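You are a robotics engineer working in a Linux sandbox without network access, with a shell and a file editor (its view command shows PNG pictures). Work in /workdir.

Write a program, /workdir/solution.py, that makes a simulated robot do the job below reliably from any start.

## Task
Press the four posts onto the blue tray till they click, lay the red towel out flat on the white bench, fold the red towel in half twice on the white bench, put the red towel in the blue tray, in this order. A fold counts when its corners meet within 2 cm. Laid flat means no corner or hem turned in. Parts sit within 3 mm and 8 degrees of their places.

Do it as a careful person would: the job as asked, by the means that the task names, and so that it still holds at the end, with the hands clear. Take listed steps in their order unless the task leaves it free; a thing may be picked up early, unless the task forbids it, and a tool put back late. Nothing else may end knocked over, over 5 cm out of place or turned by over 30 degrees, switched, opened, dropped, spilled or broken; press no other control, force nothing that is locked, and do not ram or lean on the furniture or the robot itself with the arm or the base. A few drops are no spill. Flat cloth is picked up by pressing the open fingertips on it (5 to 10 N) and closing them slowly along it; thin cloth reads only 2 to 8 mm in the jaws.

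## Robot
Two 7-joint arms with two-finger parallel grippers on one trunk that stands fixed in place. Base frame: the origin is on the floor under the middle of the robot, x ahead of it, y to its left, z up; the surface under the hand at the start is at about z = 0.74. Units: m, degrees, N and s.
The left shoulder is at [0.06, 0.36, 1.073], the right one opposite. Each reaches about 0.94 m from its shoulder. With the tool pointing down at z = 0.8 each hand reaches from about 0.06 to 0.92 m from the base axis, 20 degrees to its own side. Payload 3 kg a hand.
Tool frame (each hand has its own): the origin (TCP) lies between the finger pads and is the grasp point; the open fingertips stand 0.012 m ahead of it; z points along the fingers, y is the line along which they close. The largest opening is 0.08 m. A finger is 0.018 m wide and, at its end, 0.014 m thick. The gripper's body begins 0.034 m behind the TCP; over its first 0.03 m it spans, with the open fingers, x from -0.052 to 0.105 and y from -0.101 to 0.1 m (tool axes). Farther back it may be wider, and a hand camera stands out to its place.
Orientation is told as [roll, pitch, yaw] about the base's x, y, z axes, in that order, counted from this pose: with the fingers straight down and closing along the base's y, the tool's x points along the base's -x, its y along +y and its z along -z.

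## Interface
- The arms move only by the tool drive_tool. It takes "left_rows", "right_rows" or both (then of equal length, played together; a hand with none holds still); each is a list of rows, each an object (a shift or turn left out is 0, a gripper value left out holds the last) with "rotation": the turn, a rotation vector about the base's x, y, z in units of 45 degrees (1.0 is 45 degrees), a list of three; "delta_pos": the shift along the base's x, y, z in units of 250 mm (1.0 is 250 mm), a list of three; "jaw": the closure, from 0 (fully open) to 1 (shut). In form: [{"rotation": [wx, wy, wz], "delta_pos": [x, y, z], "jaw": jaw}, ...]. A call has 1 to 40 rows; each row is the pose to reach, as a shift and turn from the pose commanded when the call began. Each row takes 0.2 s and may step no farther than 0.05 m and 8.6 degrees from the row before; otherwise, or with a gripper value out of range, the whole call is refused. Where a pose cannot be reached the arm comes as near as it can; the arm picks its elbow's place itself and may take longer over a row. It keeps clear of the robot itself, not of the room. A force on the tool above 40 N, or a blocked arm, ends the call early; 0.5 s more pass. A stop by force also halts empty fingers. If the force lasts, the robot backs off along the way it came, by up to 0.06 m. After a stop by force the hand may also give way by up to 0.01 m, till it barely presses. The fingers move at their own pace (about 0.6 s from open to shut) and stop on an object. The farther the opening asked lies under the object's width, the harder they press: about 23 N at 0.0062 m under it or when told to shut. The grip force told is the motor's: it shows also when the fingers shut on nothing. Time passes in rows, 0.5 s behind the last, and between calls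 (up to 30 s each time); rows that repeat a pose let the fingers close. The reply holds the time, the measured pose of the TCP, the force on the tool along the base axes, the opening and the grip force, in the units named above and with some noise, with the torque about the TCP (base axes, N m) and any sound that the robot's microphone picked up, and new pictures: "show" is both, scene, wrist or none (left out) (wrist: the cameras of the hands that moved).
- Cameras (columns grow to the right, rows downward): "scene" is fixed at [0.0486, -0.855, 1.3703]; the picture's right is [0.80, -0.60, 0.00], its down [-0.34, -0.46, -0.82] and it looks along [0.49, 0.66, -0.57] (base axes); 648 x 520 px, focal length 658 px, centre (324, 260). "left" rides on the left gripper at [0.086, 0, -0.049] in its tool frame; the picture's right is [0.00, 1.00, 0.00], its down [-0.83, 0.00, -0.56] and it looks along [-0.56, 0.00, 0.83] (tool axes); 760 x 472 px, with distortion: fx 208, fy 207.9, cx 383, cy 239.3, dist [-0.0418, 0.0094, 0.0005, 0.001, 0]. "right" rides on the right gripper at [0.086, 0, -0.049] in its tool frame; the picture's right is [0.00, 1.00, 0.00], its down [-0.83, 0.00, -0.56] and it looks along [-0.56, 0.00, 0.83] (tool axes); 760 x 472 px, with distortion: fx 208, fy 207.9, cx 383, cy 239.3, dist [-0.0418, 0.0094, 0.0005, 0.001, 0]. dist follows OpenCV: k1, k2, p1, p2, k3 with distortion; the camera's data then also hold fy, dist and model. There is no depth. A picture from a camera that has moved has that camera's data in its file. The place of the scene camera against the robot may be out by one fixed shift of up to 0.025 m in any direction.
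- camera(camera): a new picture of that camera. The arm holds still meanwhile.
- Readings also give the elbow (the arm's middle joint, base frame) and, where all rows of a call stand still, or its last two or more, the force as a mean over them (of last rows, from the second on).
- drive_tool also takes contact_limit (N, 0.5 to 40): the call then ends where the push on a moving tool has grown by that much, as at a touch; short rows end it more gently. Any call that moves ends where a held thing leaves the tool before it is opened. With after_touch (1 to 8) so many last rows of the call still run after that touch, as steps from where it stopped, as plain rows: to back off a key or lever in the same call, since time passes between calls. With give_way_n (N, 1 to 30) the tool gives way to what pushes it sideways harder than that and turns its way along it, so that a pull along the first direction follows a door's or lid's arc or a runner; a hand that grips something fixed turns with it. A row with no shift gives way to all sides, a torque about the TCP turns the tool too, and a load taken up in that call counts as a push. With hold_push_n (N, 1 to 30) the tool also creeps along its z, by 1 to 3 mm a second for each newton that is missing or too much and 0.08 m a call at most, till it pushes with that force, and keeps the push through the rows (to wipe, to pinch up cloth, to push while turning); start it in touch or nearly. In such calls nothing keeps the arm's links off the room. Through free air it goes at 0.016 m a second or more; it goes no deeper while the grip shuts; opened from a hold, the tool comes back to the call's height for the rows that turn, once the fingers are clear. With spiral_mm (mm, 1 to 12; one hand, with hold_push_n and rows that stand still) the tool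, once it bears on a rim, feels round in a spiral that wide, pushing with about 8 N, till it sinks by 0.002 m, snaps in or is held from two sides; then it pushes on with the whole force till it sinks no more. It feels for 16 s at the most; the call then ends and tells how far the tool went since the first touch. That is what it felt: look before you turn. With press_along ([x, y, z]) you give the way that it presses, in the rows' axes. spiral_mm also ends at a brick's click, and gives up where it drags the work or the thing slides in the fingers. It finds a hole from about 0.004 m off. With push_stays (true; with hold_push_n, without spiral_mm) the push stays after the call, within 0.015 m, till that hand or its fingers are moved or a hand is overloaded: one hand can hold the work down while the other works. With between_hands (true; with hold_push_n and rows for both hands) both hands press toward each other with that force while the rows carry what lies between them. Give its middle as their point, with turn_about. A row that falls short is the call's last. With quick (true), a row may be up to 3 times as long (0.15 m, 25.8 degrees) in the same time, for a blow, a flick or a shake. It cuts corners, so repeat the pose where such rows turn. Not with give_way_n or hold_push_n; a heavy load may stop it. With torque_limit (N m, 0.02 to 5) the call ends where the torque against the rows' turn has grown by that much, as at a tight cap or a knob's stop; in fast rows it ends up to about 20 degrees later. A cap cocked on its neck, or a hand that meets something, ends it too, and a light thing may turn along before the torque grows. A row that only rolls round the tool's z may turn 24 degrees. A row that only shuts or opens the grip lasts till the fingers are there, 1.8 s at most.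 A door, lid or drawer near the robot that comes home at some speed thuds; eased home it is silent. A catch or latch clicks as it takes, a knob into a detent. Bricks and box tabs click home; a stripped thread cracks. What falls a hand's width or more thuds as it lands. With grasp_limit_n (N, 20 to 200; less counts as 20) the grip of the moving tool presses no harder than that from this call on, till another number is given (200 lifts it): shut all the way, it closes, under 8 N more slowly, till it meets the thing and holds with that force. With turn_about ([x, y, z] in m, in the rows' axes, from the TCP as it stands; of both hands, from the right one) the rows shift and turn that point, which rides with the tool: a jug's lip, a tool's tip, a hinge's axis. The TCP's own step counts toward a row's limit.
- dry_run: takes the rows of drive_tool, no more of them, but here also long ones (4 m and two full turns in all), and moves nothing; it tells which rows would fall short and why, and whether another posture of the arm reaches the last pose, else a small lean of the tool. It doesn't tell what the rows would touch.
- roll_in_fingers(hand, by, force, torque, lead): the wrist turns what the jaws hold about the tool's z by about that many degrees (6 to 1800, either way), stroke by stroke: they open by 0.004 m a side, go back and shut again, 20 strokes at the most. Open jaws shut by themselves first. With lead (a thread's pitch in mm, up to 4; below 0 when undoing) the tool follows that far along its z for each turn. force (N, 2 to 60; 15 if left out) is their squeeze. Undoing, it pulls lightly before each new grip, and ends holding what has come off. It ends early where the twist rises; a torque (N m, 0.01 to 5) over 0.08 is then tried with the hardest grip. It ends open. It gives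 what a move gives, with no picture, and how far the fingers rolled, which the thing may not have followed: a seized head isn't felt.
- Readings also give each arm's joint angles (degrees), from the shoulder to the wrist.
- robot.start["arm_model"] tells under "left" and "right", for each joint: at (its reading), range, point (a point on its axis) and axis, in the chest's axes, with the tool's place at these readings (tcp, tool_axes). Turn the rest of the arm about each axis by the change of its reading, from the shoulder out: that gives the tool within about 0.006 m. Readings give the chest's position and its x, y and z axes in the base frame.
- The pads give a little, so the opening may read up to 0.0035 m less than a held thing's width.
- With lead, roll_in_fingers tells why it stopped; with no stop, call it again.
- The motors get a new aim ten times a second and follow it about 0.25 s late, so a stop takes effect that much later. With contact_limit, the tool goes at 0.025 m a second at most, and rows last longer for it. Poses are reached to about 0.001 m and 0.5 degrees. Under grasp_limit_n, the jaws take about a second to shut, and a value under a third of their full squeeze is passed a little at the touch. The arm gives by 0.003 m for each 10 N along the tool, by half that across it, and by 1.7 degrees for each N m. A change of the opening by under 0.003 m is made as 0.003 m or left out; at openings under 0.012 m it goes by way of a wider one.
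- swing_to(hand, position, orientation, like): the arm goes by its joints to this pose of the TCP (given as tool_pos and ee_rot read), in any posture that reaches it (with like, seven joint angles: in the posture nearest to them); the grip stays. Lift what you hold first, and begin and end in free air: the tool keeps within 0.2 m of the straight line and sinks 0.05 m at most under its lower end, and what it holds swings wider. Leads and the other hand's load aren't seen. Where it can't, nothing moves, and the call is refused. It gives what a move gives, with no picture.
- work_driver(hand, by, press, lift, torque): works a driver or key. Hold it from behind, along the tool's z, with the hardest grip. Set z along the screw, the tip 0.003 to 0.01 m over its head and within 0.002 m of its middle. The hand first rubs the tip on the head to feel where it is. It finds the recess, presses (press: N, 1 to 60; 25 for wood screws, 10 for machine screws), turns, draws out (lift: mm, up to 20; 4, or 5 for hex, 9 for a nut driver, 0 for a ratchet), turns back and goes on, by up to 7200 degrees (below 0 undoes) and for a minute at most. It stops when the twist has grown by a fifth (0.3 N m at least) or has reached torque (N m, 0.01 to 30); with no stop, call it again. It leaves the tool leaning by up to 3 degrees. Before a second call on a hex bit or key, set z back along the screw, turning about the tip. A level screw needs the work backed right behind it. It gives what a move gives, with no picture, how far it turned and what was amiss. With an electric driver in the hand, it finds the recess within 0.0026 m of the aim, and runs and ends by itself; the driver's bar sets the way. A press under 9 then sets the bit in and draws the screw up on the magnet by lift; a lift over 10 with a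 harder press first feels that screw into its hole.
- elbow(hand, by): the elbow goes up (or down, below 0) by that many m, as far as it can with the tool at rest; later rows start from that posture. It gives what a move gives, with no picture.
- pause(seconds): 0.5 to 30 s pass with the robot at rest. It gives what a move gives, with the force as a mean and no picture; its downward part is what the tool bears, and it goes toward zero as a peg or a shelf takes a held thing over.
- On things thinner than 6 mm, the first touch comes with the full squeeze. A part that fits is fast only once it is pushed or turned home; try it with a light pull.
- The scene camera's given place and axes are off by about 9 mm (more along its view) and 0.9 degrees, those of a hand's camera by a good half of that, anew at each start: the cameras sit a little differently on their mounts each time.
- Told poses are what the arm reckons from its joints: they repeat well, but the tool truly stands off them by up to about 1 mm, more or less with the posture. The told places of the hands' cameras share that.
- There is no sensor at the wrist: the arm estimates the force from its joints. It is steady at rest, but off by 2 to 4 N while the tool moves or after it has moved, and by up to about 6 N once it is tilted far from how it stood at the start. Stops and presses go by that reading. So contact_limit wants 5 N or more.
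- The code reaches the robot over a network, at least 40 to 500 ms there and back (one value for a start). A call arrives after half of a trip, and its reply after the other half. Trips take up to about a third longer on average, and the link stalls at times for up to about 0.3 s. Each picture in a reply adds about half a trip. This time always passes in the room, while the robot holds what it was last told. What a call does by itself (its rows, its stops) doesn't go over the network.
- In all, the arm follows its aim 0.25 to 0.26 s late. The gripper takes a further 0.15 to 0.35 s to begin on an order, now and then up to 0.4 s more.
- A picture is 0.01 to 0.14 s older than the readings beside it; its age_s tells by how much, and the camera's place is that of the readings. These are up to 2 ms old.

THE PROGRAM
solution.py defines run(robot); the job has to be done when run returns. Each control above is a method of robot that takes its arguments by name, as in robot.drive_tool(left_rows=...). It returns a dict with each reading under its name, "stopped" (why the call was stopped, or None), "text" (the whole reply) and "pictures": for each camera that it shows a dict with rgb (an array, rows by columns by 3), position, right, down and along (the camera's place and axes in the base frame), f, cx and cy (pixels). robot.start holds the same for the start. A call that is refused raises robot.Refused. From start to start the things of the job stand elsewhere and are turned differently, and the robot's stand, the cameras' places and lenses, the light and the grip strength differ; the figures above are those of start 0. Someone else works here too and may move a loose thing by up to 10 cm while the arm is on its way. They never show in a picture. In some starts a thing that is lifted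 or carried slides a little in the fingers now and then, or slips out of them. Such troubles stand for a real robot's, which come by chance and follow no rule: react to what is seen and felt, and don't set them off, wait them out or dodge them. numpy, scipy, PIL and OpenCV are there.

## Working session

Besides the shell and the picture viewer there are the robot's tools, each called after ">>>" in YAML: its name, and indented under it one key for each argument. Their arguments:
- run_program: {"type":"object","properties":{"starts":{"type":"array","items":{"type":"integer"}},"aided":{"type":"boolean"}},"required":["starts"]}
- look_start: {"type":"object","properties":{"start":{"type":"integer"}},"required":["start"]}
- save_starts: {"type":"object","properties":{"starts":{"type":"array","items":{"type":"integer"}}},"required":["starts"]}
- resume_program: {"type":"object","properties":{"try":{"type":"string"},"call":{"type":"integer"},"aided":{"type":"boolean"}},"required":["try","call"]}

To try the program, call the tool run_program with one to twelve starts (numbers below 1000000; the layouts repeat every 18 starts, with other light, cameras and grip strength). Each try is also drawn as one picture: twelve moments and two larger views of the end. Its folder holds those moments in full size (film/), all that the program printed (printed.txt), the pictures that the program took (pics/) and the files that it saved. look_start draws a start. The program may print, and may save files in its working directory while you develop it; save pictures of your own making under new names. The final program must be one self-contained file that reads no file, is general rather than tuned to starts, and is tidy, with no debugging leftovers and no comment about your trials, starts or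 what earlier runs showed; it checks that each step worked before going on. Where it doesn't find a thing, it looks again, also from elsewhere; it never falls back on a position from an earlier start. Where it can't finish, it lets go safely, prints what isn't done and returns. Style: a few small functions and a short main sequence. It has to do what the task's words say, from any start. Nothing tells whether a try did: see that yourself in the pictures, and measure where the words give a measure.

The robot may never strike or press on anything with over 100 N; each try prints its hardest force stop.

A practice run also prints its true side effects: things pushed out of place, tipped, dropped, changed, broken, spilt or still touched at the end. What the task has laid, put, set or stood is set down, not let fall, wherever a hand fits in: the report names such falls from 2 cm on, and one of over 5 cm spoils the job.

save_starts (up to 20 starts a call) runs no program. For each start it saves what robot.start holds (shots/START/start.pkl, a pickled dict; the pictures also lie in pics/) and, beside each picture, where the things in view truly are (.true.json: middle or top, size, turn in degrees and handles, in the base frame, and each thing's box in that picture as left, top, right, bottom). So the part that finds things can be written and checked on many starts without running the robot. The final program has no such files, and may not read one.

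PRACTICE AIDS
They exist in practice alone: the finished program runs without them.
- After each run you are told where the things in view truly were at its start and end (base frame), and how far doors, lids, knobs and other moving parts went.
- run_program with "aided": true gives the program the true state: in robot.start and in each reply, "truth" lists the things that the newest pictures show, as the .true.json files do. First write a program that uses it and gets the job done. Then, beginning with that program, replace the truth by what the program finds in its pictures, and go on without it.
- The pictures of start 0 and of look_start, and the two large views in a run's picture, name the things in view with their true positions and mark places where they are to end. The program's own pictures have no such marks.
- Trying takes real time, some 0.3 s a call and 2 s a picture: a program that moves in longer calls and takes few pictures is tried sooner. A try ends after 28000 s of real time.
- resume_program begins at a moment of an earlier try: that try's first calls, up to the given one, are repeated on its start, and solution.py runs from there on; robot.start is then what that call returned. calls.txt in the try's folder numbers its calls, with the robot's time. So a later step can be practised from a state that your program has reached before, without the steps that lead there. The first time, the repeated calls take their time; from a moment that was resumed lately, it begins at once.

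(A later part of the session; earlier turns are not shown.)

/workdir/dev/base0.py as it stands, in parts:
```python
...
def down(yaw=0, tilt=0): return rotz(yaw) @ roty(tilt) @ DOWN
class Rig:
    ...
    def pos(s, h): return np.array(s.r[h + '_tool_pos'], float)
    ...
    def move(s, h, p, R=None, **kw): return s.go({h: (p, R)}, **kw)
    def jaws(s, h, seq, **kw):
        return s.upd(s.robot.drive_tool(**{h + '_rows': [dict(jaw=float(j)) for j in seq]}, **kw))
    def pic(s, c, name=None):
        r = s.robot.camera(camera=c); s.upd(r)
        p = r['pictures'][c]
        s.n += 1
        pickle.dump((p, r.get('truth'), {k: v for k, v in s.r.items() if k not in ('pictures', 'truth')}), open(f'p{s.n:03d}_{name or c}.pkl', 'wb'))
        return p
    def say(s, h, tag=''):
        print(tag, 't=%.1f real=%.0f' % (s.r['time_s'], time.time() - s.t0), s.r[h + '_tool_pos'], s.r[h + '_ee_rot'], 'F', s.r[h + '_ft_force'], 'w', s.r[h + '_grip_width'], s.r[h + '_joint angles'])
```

```bash
cd /workdir; ls -R runs/002_start0; head -c 5000 runs/002_start0/printed.txt; cat runs/002_start0/calls.txt | cut -c1-200
```

```text
runs/002_start0:
calls.txt
film
film.png
p001_right.pkl
p002_right.pkl
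p003_right.pkl
p004_left.pkl
p005_left.pkl
p006_left.pkl
p007_scene.pkl
p008_left.pkl
p009_scene.pkl
p010_left.pkl
p011_right.pkl
pics
printed.txt
solution.py

runs/002_start0/film:
00_0s.png
01_5s.png
02_5s.png
03_11s.png
04_16s.png
05_16s.png
06_23s.png
07_23s.png
08_26s.png
09_29s.png
10_29s.png
11_33s.png

runs/002_start0/pics:
000_left.json
000_left.png
000_right.json
000_right.png
000_scene.json
000_scene.png
002_right.json
002_right.png
004_right.json
004_right.png
009_right.json
009_right.png
013_right.json
013_right.png
016_left.json
016_left.png
020_left.json
020_left.png
024_left.json
024_left.png
026_scene.json
026_scene.png
027_left.json
027_left.png
029_scene.json
029_scene.png
030_left.json
030_left.png
032_right.json
032_right.png
<class 'list'> [{'name': 'blue tray', 'centre': [0.511, -0.421, 0.755], 'size': [0.25, 0.33, 0.03], 'yaw': -81.0, 'tilt': 0, 'foot_top_z': [0.74, 0.77]}, {'name': 'yellow post', 'centre': [0.457, -0.068, 0.75], 'size': [0.021, 0.021, 0.056], 'yaw': -92.0, 'tilt': 90, 'foot_top_z': [0.74, 0.761]}, {'name': 'yellow post', 'centre': [0.501, -0.177, 0.75], 'size': [0.021, 0.021, 0.056], 'yaw': 47.0, 'tilt': 90, 'foot_top_z': [0.74, 0.761]}, {'name': 'yellow post', 'centre': [0.424, -0.186, 0.75], 'size': [0.021, 0.021, 0.056], 'yaw': 113.0, 'tilt': 90, 'foot_top_z': [0.74, 0.761]}, {'name': 'yellow post', 'centre': [0.339, -0.104, 0.75], 'size': [0.021, 0.021, 0.056], 'yaw': 32.0, 'tilt': 90, 'foot_top_z': [0.74, 0.761]}, {'name': 'red towel', 'centre': [0.508, 0.036, 0.758], 'corners': [[0.477, 0.145, 0.751], [0.378, -0.022, 0.741], [0.594, -0.04, 0.741], [0.627, 0.139, 0.747]], 'top_z': 0.804, 'own_corners': [[0.378, -0.022, 0.741], [0.45, 0.011, 0.741], [0.53, -0.005, 0.776], [0.538, 0.159, 0.741]], 'lies_open': 0.22}, {'name': 'white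 bench', 'top': [0.593, 0.02, 0.74], 'size': [1.23, 0.676], 'yaw': 90.0}, {'name': 'towel tray', 'top': [0.511, -0.421, 0.745], 'size': [0.244, 0.324], 'yaw': -81.0}, {'name': 'leaflet', 'centre': [0.819, -0.322, 0.873], 'size': [0.42, 0.193, 0.265], 'yaw': -88.0, 'tilt': 0, 'foot_top_z': [0.74, 1.005]}]
 t=1.9 real=2 [0.4692, -0.1857, 0.8499] [-0.1, 0.0, 0.1] F [-0.8, 0.6, 2.2] w 0.08 [8.1, 8.3, 14.1, 147.9, -5.1, 24.1, 26.7]
time_s: 1.9
left_tool_pos: [0.524, 0.0837, 1.0073]
left_ee_rot: [0.0, 0.0, 0.2]
left_ft_force: [-0.9, -0.4, -0.1]
left_ft_torque: [-0.02, 0.02, -0.03]
left_grip_width: 0.08
left_grip_force: 0.0
left_joint angles: [26.8, 2.9, 4.0, 124.9, -0.2, 52.2, 31.1]
left_elbow: [0.1452, 0.3109, 1.384]
right_tool_pos: [0.4692, -0.1857, 0.8499]
right_ee_rot: [-0.1, 0.0, 0.1]
right_ft_force: [-0.8, 0.6, 2.2]
right_ft_torque: [-0.05, -0.1, -0.01]
right_grip_width: 0.08
right_grip_force: 0.1
right_joint angles: [8.1, 8.3, 14.1, 147.9, -5.1, 24.1, 26.7]
right_elbow: [0.1812, -0.3221, 1.3739]
right joints allow a turn about the tool's z of: [100.0, -270.0]
chest position: [-0.0002, -0.0003, 1.0729]
chest axes: [[1.0, 0.0, 0.0003], [0.0, 1.0, 0.0001], [-0.0003, -0.0001, 1.0]]
dict_keys(['stopped', 'text', 'time_s', 'left_tool_pos', 'left_ee_rot', 'left_ft_force', 'left_ft_torque', 'left_grip_width', 'left_grip_force', 'left_joint angles', 'left_elbow', 'right_tool_pos', 'right_ee_rot', 'right_ft_force', 'right_ft_torque', 'right_grip_width', 'right_grip_force', 'right_joint angles', 'right_elbow', "right joints allow a turn about the tool's z of", 'chest position', 'chest axes', 'truth', 'pictures'])
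taken
dict_keys(['stopped', 'text', 'taken', 'truth', 'pictures'])
 t=14.6 real=29 [0.5491, 0.0403, 0.9013] [-0.1, 29.9, -0.3] F [-1.3, -1.4, 1.6] w 0.08 [23.7, 33.3, 5.9, 94.8, 11.1, 78.7, 24.4]
 t=16.4 real=31 [0.4006, 0.0002, 0.8489] [-0.3, -0.1, 0.2] F [-0.2, 0.2, -1.3] w 0.08 [40.4, 14.3, 5.8, 138.6, -2.8, 27.0, 48.7]
 t=17.9 real=36 [0.3998, 0.0001, 0.7653] [0.4, 0.1, 0.1] F [-0.6, -0.2, 0.6] w 0.056 [42.2, 27.3, 3.6, 135.9, -6.1, 17.3, 51.2]
STOP stopped in row 1 (left hand): the force on the tool changed by as much as was asked; the commanded pose now lies on the row's line, as far along as the tool got
 t=19.7 real=47 [0.4009, -0.0007, 0.7578] [0.5, 0.1, 0.1] F [-0.2, -0.2, 1.4] w 0.056 [42.5, 28.6, 3.2, 135.2, -6.3, 16.7, 51.4]
time_s: 19.7
left_tool_pos: [0.4009, -0.0007, 0.7578]
left_ee_rot: [0.5, 0.1, 0.1]
left_ft_force: [-0.2, -0.2, 1.4]
left_ft_torque: [0.01, 0.02, 0.12]
left_grip_width: 0.056
left_grip_force: 0.0
left_joint angles: [42.5, 28.6, 3.2, 135.2, -6.3, 16.7, 51.4]
left_elbow: [0.222, 0.2058, 1.311]
right_tool_pos: [0.4492, -0.3996, 1.0493]
right_ee_rot: [0.1, 0.1, -0.3]
right_ft_force: [-1.1, 0.4, 2.1]
right_ft_torque: [-0.14, -0.14, -0.07]
right_grip_width: 0.08
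right_grip_force: 0.0
right_joint angles: [-9.0, -26.1, 3.0, 148.5, 1.7, 57.6, -6.8]
right_elbow: [-0.0033, -0.3459, 1.3932]
left joints allow a turn about the tool's z of: [300.0, -120.0]
chest position: [-0.0, -0.0001, 1.0729]
chest axes: [[1.0, 0.0, 0.0001], [0.0, 1.0, -0.0001], [-0.0001, 0.0001, 1.0]]
stopped in row 1 (left hand): the force on the tool changed by as much as was asked; the commanded pose now lies on the row's line, as far along as the tool got
 t=22.9 real=63 [0.4006, -0.0021, 0.7577] [-0.1, 0.0, 0.2] F [-0.5, -1.6, 2.7] w 0.0081 [42.2, 28.7, 3.6, 135.3, -5.9, 16.2, 51.2]
time_s: 22.9
left_tool_pos: [0.4006, -0.0021, 0.7577]
left_ee_rot: [-0.1, 0.0, 0.2]
left_ft_force: [-0.5, -1.6, 2.7]
left_mean force: [-0.44, 0.3, 5.92]
left_ft_torque: [0.14, 0.12, -0.1]
left_grip_width: 0.0081
left_grip_force: 0.6
left_joint angles: [42.2, 28.7, 3.6, 135.3, -5.9, 16.2, 51.2]
left_elbow: [0.2229, 0.206, 1.311]
right_tool_pos: [0.4493, -0.3996, 1.0492]
right_ee_rot: [0.1, 0.1, -0.3]
right_ft_force: [-1.0, 0.5, 1.9]
right_mean force: [-0.99, 0.36, 2.04]
right_ft_torque: [-0.16, -0.12, -0.05]
1 1.9 s drive_tool
2 2.0 s camera
3 3.4 s drive_tool
4 3.6 s camera
5 5.2 s drive_tool
6 6.7 s drive_tool
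7 7.8 s drive_tool
8 8.0 s camera
9 9.8 s drive_tool
10 11.3 s drive_tool
11 11.5 s camera
12 13.1 s drive_tool
13 14.6 s drive_tool
14 14.8 s camera
15 16.4 s drive_tool
16 17.9 s drive_tool
17 18.1 s camera
18 19.7 s drive_tool
19 22.9 s drive_tool
20 23.1 s camera
21 25.6 s drive_tool
22 25.9 s camera
23 26.1 s camera
24 28.9 s drive_tool
25 29.1 s camera
26 29.4 s camera
27 32.8 s drive_tool
28 33.0 s camera
```

View /workdir/runs/002_start0/film.png

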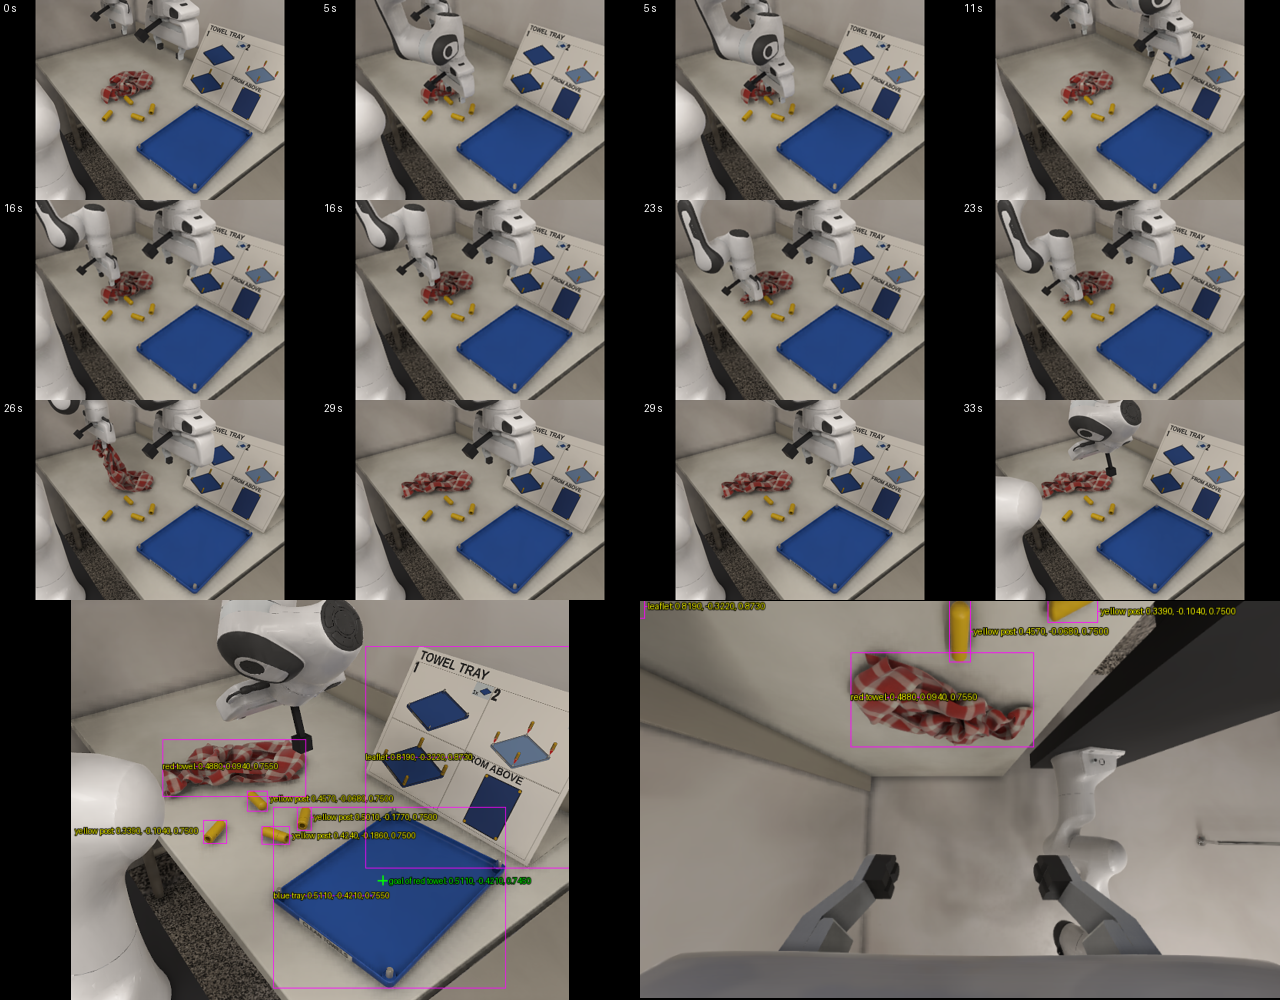

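```bash
cd /workdir; python3 -c "
import cv2,numpy as np
f=['004_right','009_right','013_right','016_left','020_left','024_left']
ims=[cv2.imread(f'runs/002_start0/pics/{i}.png') for i in f]
cv2.imwrite('v/a.png',np.vstack([np.hstack(ims[r*2:r*2+2]) for r in range(3)]))
"
```

```text
(no output)
```

View /workdir/v/a.png

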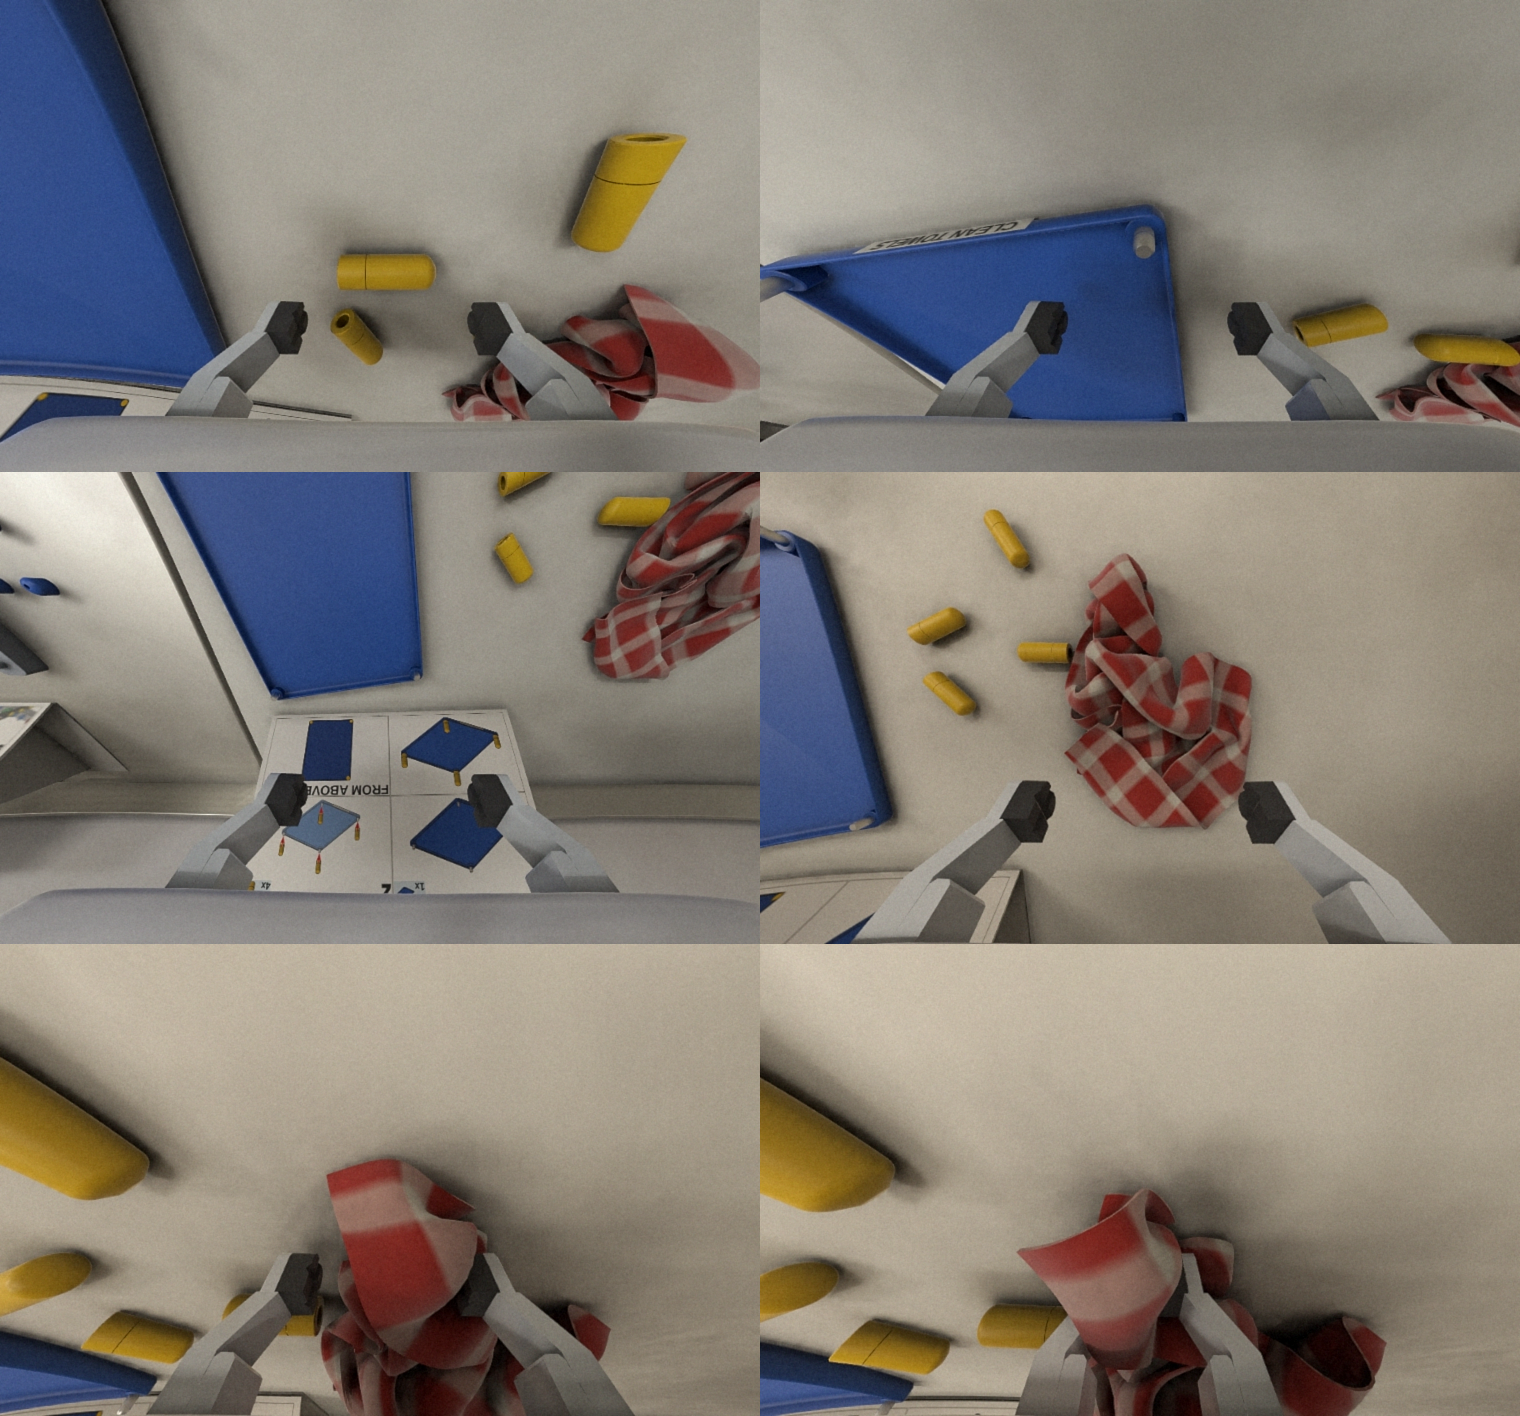

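```bash
cd /workdir; cat >> dev/base0.py <<'EOF'
    def towel(s):
        for t in s.r.get('truth') or []:
            if t['name'] == 'red towel':
                print('   towel', t['own_corners'], t.get('lies_open'), t['top_z']); return np.array(t['own_corners'])
    def pinch(s, hs, j0):
        """hs: list of hands that hover just over the cloth"""
        for h in hs:
            p = s.pos(h); p[2] = 0.745
            s.move(h, p, None, contact_limit=6); s.say(h, 'touch')
            r = s.jaws(h, list(np.linspace(j0, 1, 7)) + [1], hold_push_n=7); s.say(h, 'shut'); print(r['stopped'], s.r[h + '_grip_force'])
            for i in range(2):
                if s.r[h + '_grip_force'] > 10: break
                r = s.jaws(h, [1, 1]); s.say(h, 'shut2'); print(r['stopped'], s.r[h + '_grip_force'])
EOF
cat dev/base0.py - > solution.py <<'EOF'
def run(robot):
    g = Rig(robot)
    C = g.towel()
    c = C[0]; d = C.mean(0) - c; d[2] = 0; d /= np.linalg.norm(d)
    p = c + 0.02 * d
    g.move('right', [0.5, -0.2, 1.1], down(0))
    g.move('left', [p[0], p[1], 0.85], down(0), jaw=0.4)
    g.move('left', [p[0], p[1], 0.765], down(0)); g.pic('left')
    g.pinch(['left'], 0.4); g.pic('left')
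    g.move('left', [0.55, 0.28, 1.0], down(0)); g.say('left')
    g.move('left', [0.55, 0.25, 1.36], down(0)); g.say('left'); g.pic('scene'); g.towel()
    g.move('right', [0.55, -0.15, 1.0], down(90, -50)); g.say('right'); g.pic('right'); C = g.towel()
    g.pic('left')
    L = g.pos('left')[2] - C[:, 2].min()
    print('hang', L)
    g.move('left', [0.55, 0.12, 0.74 + L], down(0))
    g.move('left', [0.55, 0.12 + L, 0.80], down(0), step=0.035)
    g.move('right', [0.55, 0.2, 1.05], down(90, 0)); g.say('right'); g.pic('right'); C = g.towel()
    g.pic('scene')
EOF
```

```text
(no output)
```

>>> run_program:
  starts: [1,4]
  aided: true

```text
start 1: the program ran to its end; ended at 26 s after 18 calls; force stops 0; side effects: drying towel is still touched; picture: runs/003_start1/film.png
truly, at the start (base frame, m): blue tray middle [0.63, -0.227, 0.755], turned 88.0 degrees; yellow post middle [0.491, 0.0, 0.75], turned -133.0 degrees; yellow post middle [0.749, 0.073, 0.75], turned 139.0 degrees; yellow post middle [0.622, 0.064, 0.75], turned -41.0 degrees; yellow post middle [0.4, -0.058, 0.75], turned 81.0 degrees; red towel middle [0.621, 0.287, 0.761], its own corners [[0.538, 0.173, 0.741], [0.605, 0.211, 0.742], [0.756, 0.262, 0.741], [0.588, 0.446, 0.741]], 24% lying open; white bench top [0.693, 0.17, 0.74], turned 90.0 degrees; towel tray top [0.63, -0.227, 0.745], turned 88.0 degrees; leaflet middle [0.914, -0.182, 0.873], turned -89.0 degrees
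truly, at the end (base frame, m): blue tray middle [0.63, -0.227, 0.755], turned 88.0 degrees; yellow post middle [0.491, 0.0, 0.75], turned -133.0 degrees; yellow post middle [0.749, 0.073, 0.75], turned 139.0 degrees; yellow post middle [0.622, 0.064, 0.75], turned -41.0 degrees; yellow post middle [0.4, -0.058, 0.75], turned 81.0 degrees; red towel middle [0.557, 0.448, 0.753], its own corners [[0.524, 0.662, 0.768], [0.585, 0.382, 0.762], [0.568, 0.205, 0.741], [0.555, 0.317, 0.743]], 29% lying open; white bench top [0.693, 0.17, 0.74], turned 90.0 degrees; towel tray top [0.63, -0.227, 0.745], turned 88.0 degrees
   towel [[0.538, 0.173, 0.741], [0.605, 0.211, 0.742], [0.756, 0.262, 0.741], [0.588, 0.446, 0.741]] 0.24 0.813
STOP stopped in row 1 (left hand): the force on the tool changed by as much as was asked; the commanded pose now lies on the row's line, as far along as the tool got
touch t=5.7 real=18 [0.5512, 0.1884, 0.7596] [0.1, -0.1, 0.0] F [1.3, 0.3, 2.0] w 0.0479 [11.9, 30.6, 6.0, 130.8, -9.8, 18.9, 26.4]
shut t=8.3 real=33 [0.552, 0.1883, 0.7581] [0.3, -0.4, 0.0] F [1.0, 2.3, 8.3] w 0.0018 [12.4, 30.9, 5.6, 130.7, -10.1, 18.6, 26.8]
None 29.4
 t=10.4 real=46 [0.5483, 0.2797, 0.9962] [-0.5, 0.2, -0.1] F [0.1, 0.8, -1.9] w 0.0018 [0.8, -3.4, 8.3, 134.4, 1.3, 49.1, 8.1]
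 t=12.8 real=55 [0.55, 0.2506, 1.3613] [0.4, 0.0, -0.2] F [1.0, -0.8, -0.4] w 0.0018 [2.5, -3.7, 9.7, 79.3, 0.3, 104.3, 12.0]
   towel [[0.525, 0.212, 1.349], [0.566, 0.253, 1.019], [0.576, 0.314, 0.789], [0.557, 0.304, 0.923]] 0.09 1.353
 t=16.1 real=68 [0.5497, -0.1507, 1.0005] [0.0, -50.1, 90.1] F [-0.4, 0.8, -0.2] w 0.0799 [30.1, 2.5, -19.1, 132.8, 65.8, 56.7, -123.9]
   towel [[0.518, 0.232, 1.322], [0.577, 0.24, 1.015], [0.548, 0.283, 0.785], [0.551, 0.261, 0.923]] 0.09 1.351
hang 0.5758
 t=25.4 real=106 [0.5502, 0.1998, 1.0499] [0.1, 0.0, 90.2] F [0.6, -0.2, 0.1] w 0.0799 [55.9, 39.9, -11.3, 63.8, 7.5, 77.1, -44.7]
   towel [[0.523, 0.662, 0.77], [0.585, 0.382, 0.762], [0.568, 0.205, 0.741], [0.555, 0.317, 0.743]] 0.29 0.791

start 4: the program ran to its end; ended at 33 s after 18 calls; force stops 0; side effects: drying towel is still touched; picture: runs/003_start4/film.png
truly, at the start (base frame, m): blue tray middle [0.602, -0.193, 0.755], turned 177.0 degrees; yellow post middle [0.418, -0.226, 0.75], turned -15.0 degrees; yellow post middle [0.594, 0.144, 0.75], turned 41.0 degrees; yellow post middle [0.37, -0.047, 0.75], turned -108.0 degrees; yellow post middle [0.403, -0.162, 0.75], turned -67.0 degrees; red towel middle [0.597, 0.276, 0.759], its own corners [[0.472, 0.2, 0.741], [0.563, 0.257, 0.741], [0.611, 0.254, 0.785], [0.595, 0.44, 0.741]], 24% lying open; white bench top [0.643, 0.22, 0.74], turned 90.0 degrees; towel tray top [0.602, -0.193, 0.745], turned 177.0 degrees; leaflet middle [0.873, -0.108, 0.873], turned -91.0 degrees
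truly, at the end (base frame, m): blue tray middle [0.602, -0.193, 0.755], turned 177.0 degrees; yellow post middle [0.418, -0.226, 0.75], turned -15.0 degrees; yellow post middle [0.584, 0.156, 0.751], turned 131.0 degrees; yellow post middle [0.37, -0.047, 0.75], turned -108.0 degrees; yellow post middle [0.403, -0.162, 0.75], turned -67.0 degrees; red towel middle [0.558, 0.337, 0.762], its own corners [[0.509, 0.492, 0.794], [0.523, 0.214, 0.766], [0.641, 0.21, 0.747], [0.523, 0.204, 0.742]], 23% lying open; white bench top [0.643, 0.22, 0.74], turned 90.0 degrees; towel tray top [0.602, -0.193, 0.745], turned 177.0 degrees
   towel [[0.472, 0.2, 0.741], [0.563, 0.257, 0.741], [0.611, 0.254, 0.785], [0.595, 0.44, 0.741]] 0.24 0.809
STOP stopped in row 1 (left hand): the force on the tool changed by as much as was asked; the commanded pose now lies on the row's line, as far along as the tool got
touch t=8.2 real=24 [0.4874, 0.2145, 0.7588] [0.2, 0.0, -0.1] F [0.4, 0.8, 3.2] w 0.0481 [15.3, 24.7, 2.4, 143.9, -6.2, 11.6, 23.5]
shut t=11.1 real=38 [0.4872, 0.2139, 0.7583] [0.2, 0.0, -0.1] F [-0.5, 1.3, 6.8] w 0.002 [15.3, 24.8, 2.5, 143.8, -6.2, 11.6, 23.5]
None 26.8
 t=13.7 real=52 [0.5498, 0.2804, 0.9985] [-0.3, 0.2, 0.2] F [0.2, 1.6, -0.2] w 0.002 [5.8, -3.4, 3.3, 134.1, 0.7, 49.5, 8.9]
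 t=16.5 real=63 [0.5496, 0.2498, 1.3599] [-0.1, 0.0, 0.0] F [-0.2, 1.6, 0.2] w 0.002 [7.0, -3.8, 5.3, 79.8, 0.5, 104.0, 12.3]
   towel [[0.526, 0.2, 1.318], [0.546, 0.174, 1.023], [0.558, 0.194, 0.944], [0.534, 0.218, 0.976]] 0.1 1.368
 t=21.4 real=79 [0.5488, -0.1496, 0.9999] [-0.5, -50.1, 90.4] F [-0.8, -0.2, 0.8] w 0.0799 [31.5, 2.4, -20.4, 133.0, 66.2, 56.4, -124.2]
   towel [[0.525, 0.2, 1.318], [0.548, 0.179, 1.021], [0.581, 0.197, 0.94], [0.529, 0.212, 0.976]] 0.1 1.368
hang 0.4196
 t=31.7 real=127 [0.5503, 0.2007, 1.0502] [0.1, 0.3, 89.7] F [-0.6, -0.7, 0.8] w 0.0799 [56.8, 40.3, -12.7, 63.3, 8.2, 77.6, -44.5]
   towel [[0.509, 0.492, 0.794], [0.523, 0.214, 0.766], [0.641, 0.21, 0.746], [0.523, 0.204, 0.742]] 0.23 0.809
```

```bash
cd /workdir; cat > dev/mont.py <<'EOF'
import sys,pickle,glob,cv2,numpy as np
def load(f):
    if f.endswith('.pkl'):
        return cv2.cvtColor(pickle.load(open(f,'rb'))[0]['rgb'],cv2.COLOR_RGB2BGR)
    return cv2.imread(f)
def mont(ims,cols=3,w=640,h=400,labels=None):
    out=[]
    for i,im in enumerate(ims):
        s=min(w/im.shape[1],h/im.shape[0]); im=cv2.resize(im,None,fx=s,fy=s,interpolation=cv2.INTER_AREA if s<1 else cv2.INTER_CUBIC)
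        c=np.zeros((h,w,3),np.uint8); c[:min(h,im.shape[0]),:min(w,im.shape[1])]=im[:h,:w]
        if labels: cv2.putText(c,labels[i],(3,14),0,0.45,(0,255,0),1)
        out.append(c)
    while len(out)%cols: out.append(np.zeros((h,w,3),np.uint8))
    return np.vstack([np.hstack(out[i:i+cols]) for i in range(0,len(out),cols)])
if __name__=='__main__':
    cols=int(sys.argv[1]); w=int(sys.argv[2]); h=int(sys.argv[3]); fs=sys.argv[4:]
    cv2.imwrite('/workdir/v/a.png',mont([load(f) for f in fs],cols,w,h,[f.split('/')[-1][:-4] for f in fs]))
EOF
python3 dev/mont.py 3 600 380 runs/003_start1/p00[3-7]*.pkl runs/003_start1/p002*.pkl runs/003_start4/p00[3-7]*.pkl runs/003_start4/p002*.pkl
```

```text
(no output)
```

View /workdir/v/a.png

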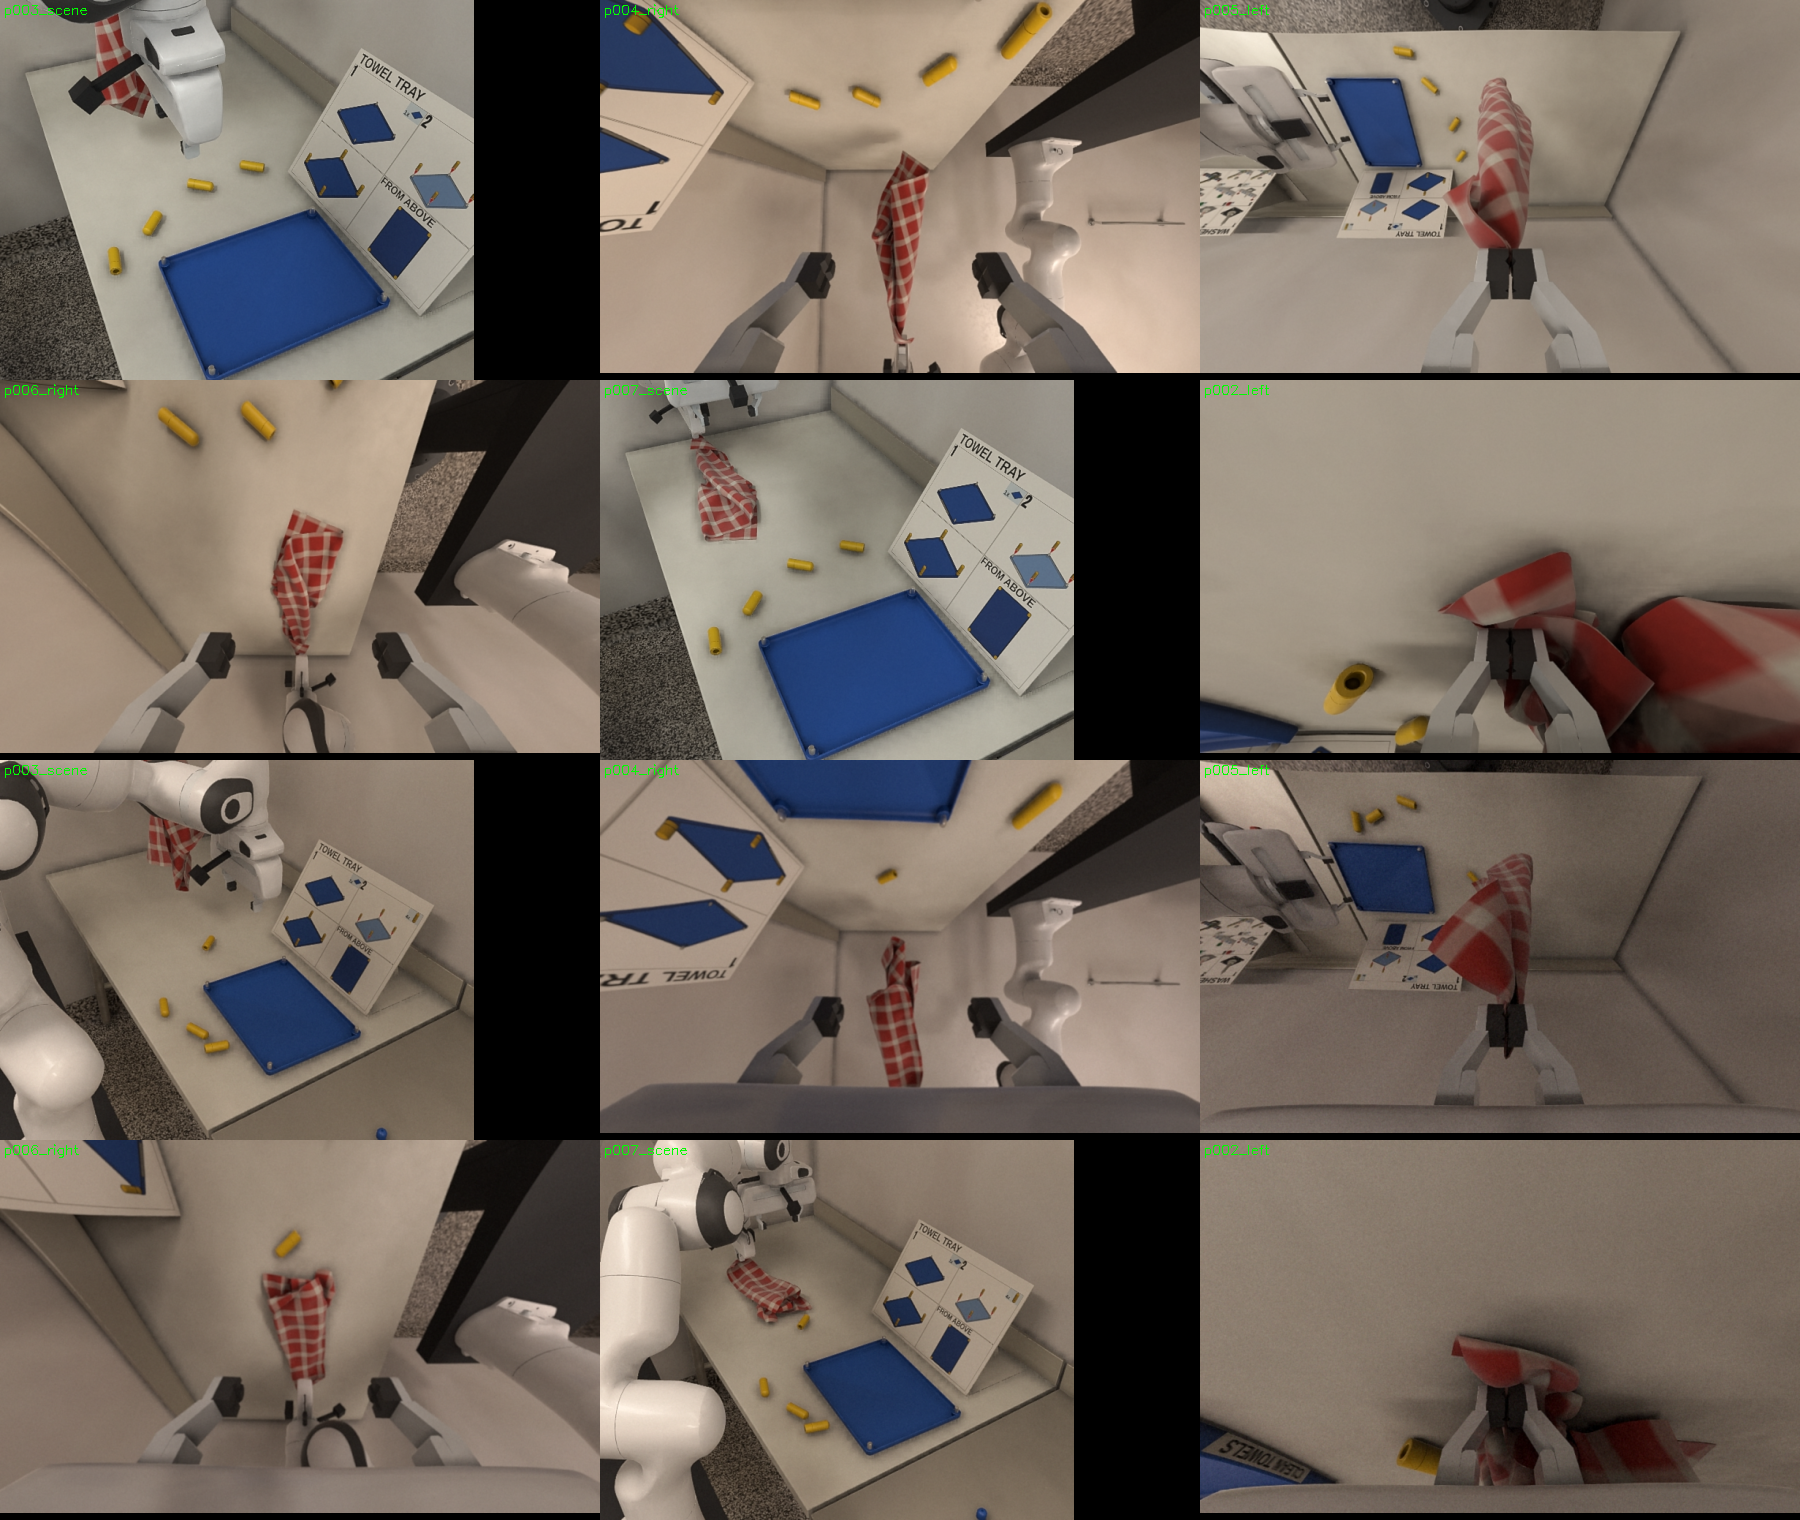

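```bash
cd /workdir; cat > dev/geo.py <<'EOF'
import pickle,cv2,numpy as np
s=pickle.load(open('shots/12/start.pkl','rb')); p=s['pictures']['scene']
tcp=np.array(s['right_tool_pos'])
# rectify on plane y = tcp y
xs=np.arange(-0.16,0.12,0.0005); zs=np.arange(0.2,-0.04,-0.0005)
X,Z=np.meshgrid(xs,zs); P=np.stack([X+tcp[0],0*X+tcp[1],Z+tcp[2]],-1)-p['position']
u=p['cx']+p['f']*(P@p['right'])/(P@p['along']); v=p['cy']+p['f']*(P@p['down'])/(P@p['along'])
im=cv2.remap(p['rgb'][...,::-1].copy(),u.astype('f4'),v.astype('f4'),cv2.INTER_CUBIC)
for x in np.arange(-0.16,0.12,0.02): cv2.line(im,(int((x+0.16)/0.0005),0),(int((x+0.16)/0.0005),999),(0,255,0) if abs(x)<1e-6 else (0,140,0),1)
for z in np.arange(0.2,-0.04,-0.02): cv2.line(im,(0,int((0.2-z)/0.0005)),(999,int((0.2-z)/0.0005)),(0,255,0) if abs(z)<1e-6 else (0,140,0),1)
a=cv2.imread('runs/002_start0/pics/009_right.png')[170:300,320:460]; a=cv2.resize(a,(517,480),interpolation=cv2.INTER_CUBIC)
b=cv2.imread('shots/12/pics/000_scene.png')[440:520,190:290]; b=cv2.resize(b,(600,480),interpolation=cv2.INTER_CUBIC)
cv2.imwrite('v/a.png',np.hstack([im[:480],a,b]))
EOF
python3 dev/geo.py
```

```text
(no output)
```

View /workdir/v/a.png

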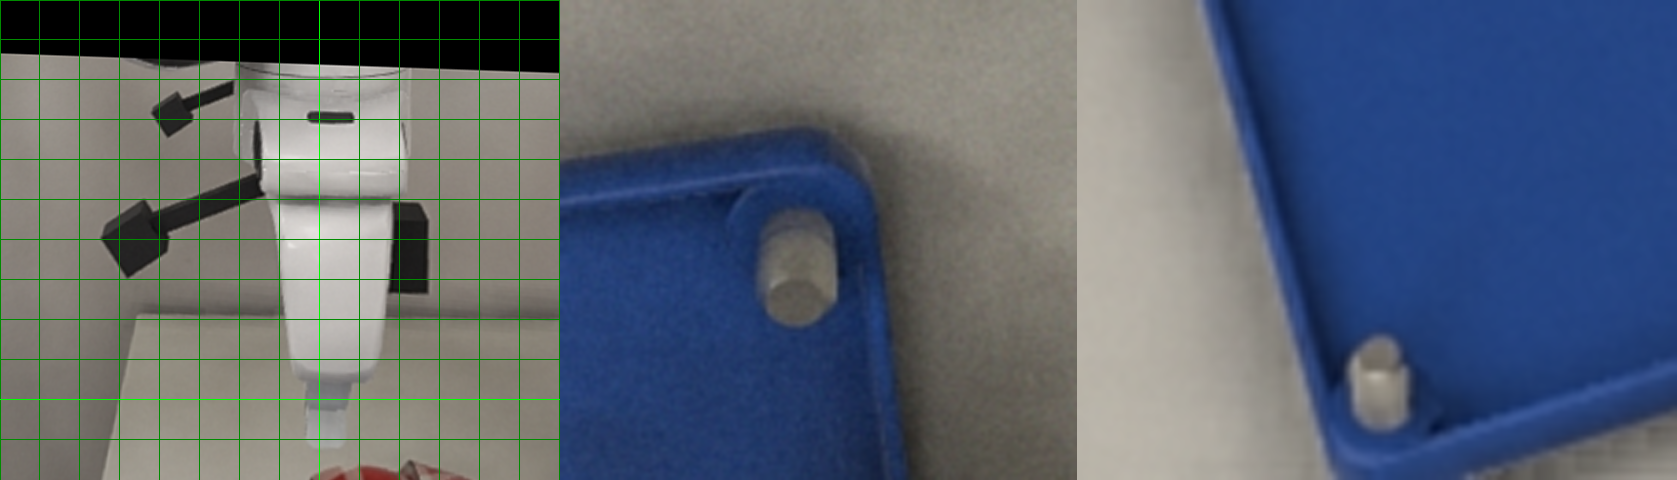

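```bash
cd /workdir; cat > dev/pads.py <<'EOF'
import pickle,cv2,numpy as np
ims=[]
for i in range(18):
    s=pickle.load(open(f'shots/{i}/start.pkl','rb'))
    for h in ('left','right'):
        p=s['pictures'][h]
        print(i,h,p['f'],p['fy'],p['cx'],p['cy'],p['dist'],p['rgb'].shape)
        ims.append(p['rgb'][270:400,230:540,::-1])
cv2.imwrite('v/a.png',np.vstack([np.hstack(ims[r*6:r*6+6]) for r in range(6)]))
EOF
python3 dev/pads.py | head -12
```

```text
0 left 208.0 207.9 383.0 239.3 [-0.0418  0.0094  0.0005  0.001   0.    ] (472, 760, 3)
0 right 208.0 207.9 383.0 239.3 [-0.0418  0.0094  0.0005  0.001   0.    ] (472, 760, 3)
1 left 208.0 207.9 383.0 239.3 [-0.0418  0.0094  0.0005  0.001   0.    ] (472, 760, 3)
1 right 208.0 207.9 383.0 239.3 [-0.0418  0.0094  0.0005  0.001   0.    ] (472, 760, 3)
2 left 208.0 207.9 383.0 239.3 [-0.0418  0.0094  0.0005  0.001   0.    ] (472, 760, 3)
2 right 208.0 207.9 383.0 239.3 [-0.0418  0.0094  0.0005  0.001   0.    ] (472, 760, 3)
3 left 208.0 207.9 383.0 239.3 [-0.0418  0.0094  0.0005  0.001   0.    ] (472, 760, 3)
3 right 208.0 207.9 383.0 239.3 [-0.0418  0.0094  0.0005  0.001   0.    ] (472, 760, 3)
4 left 208.0 207.9 383.0 239.3 [-0.0418  0.0094  0.0005  0.001   0.    ] (472, 760, 3)
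4 right 208.0 207.9 383.0 239.3 [-0.0418  0.0094  0.0005  0.001   0.    ] (472, 760, 3)
5 left 208.0 207.9 383.0 239.3 [-0.0418  0.0094  0.0005  0.001   0.    ] (472, 760, 3)
5 right 208.0 207.9 383.0 239.3 [-0.0418  0.0094  0.0005  0.001   0.    ] (472, 760, 3)
```

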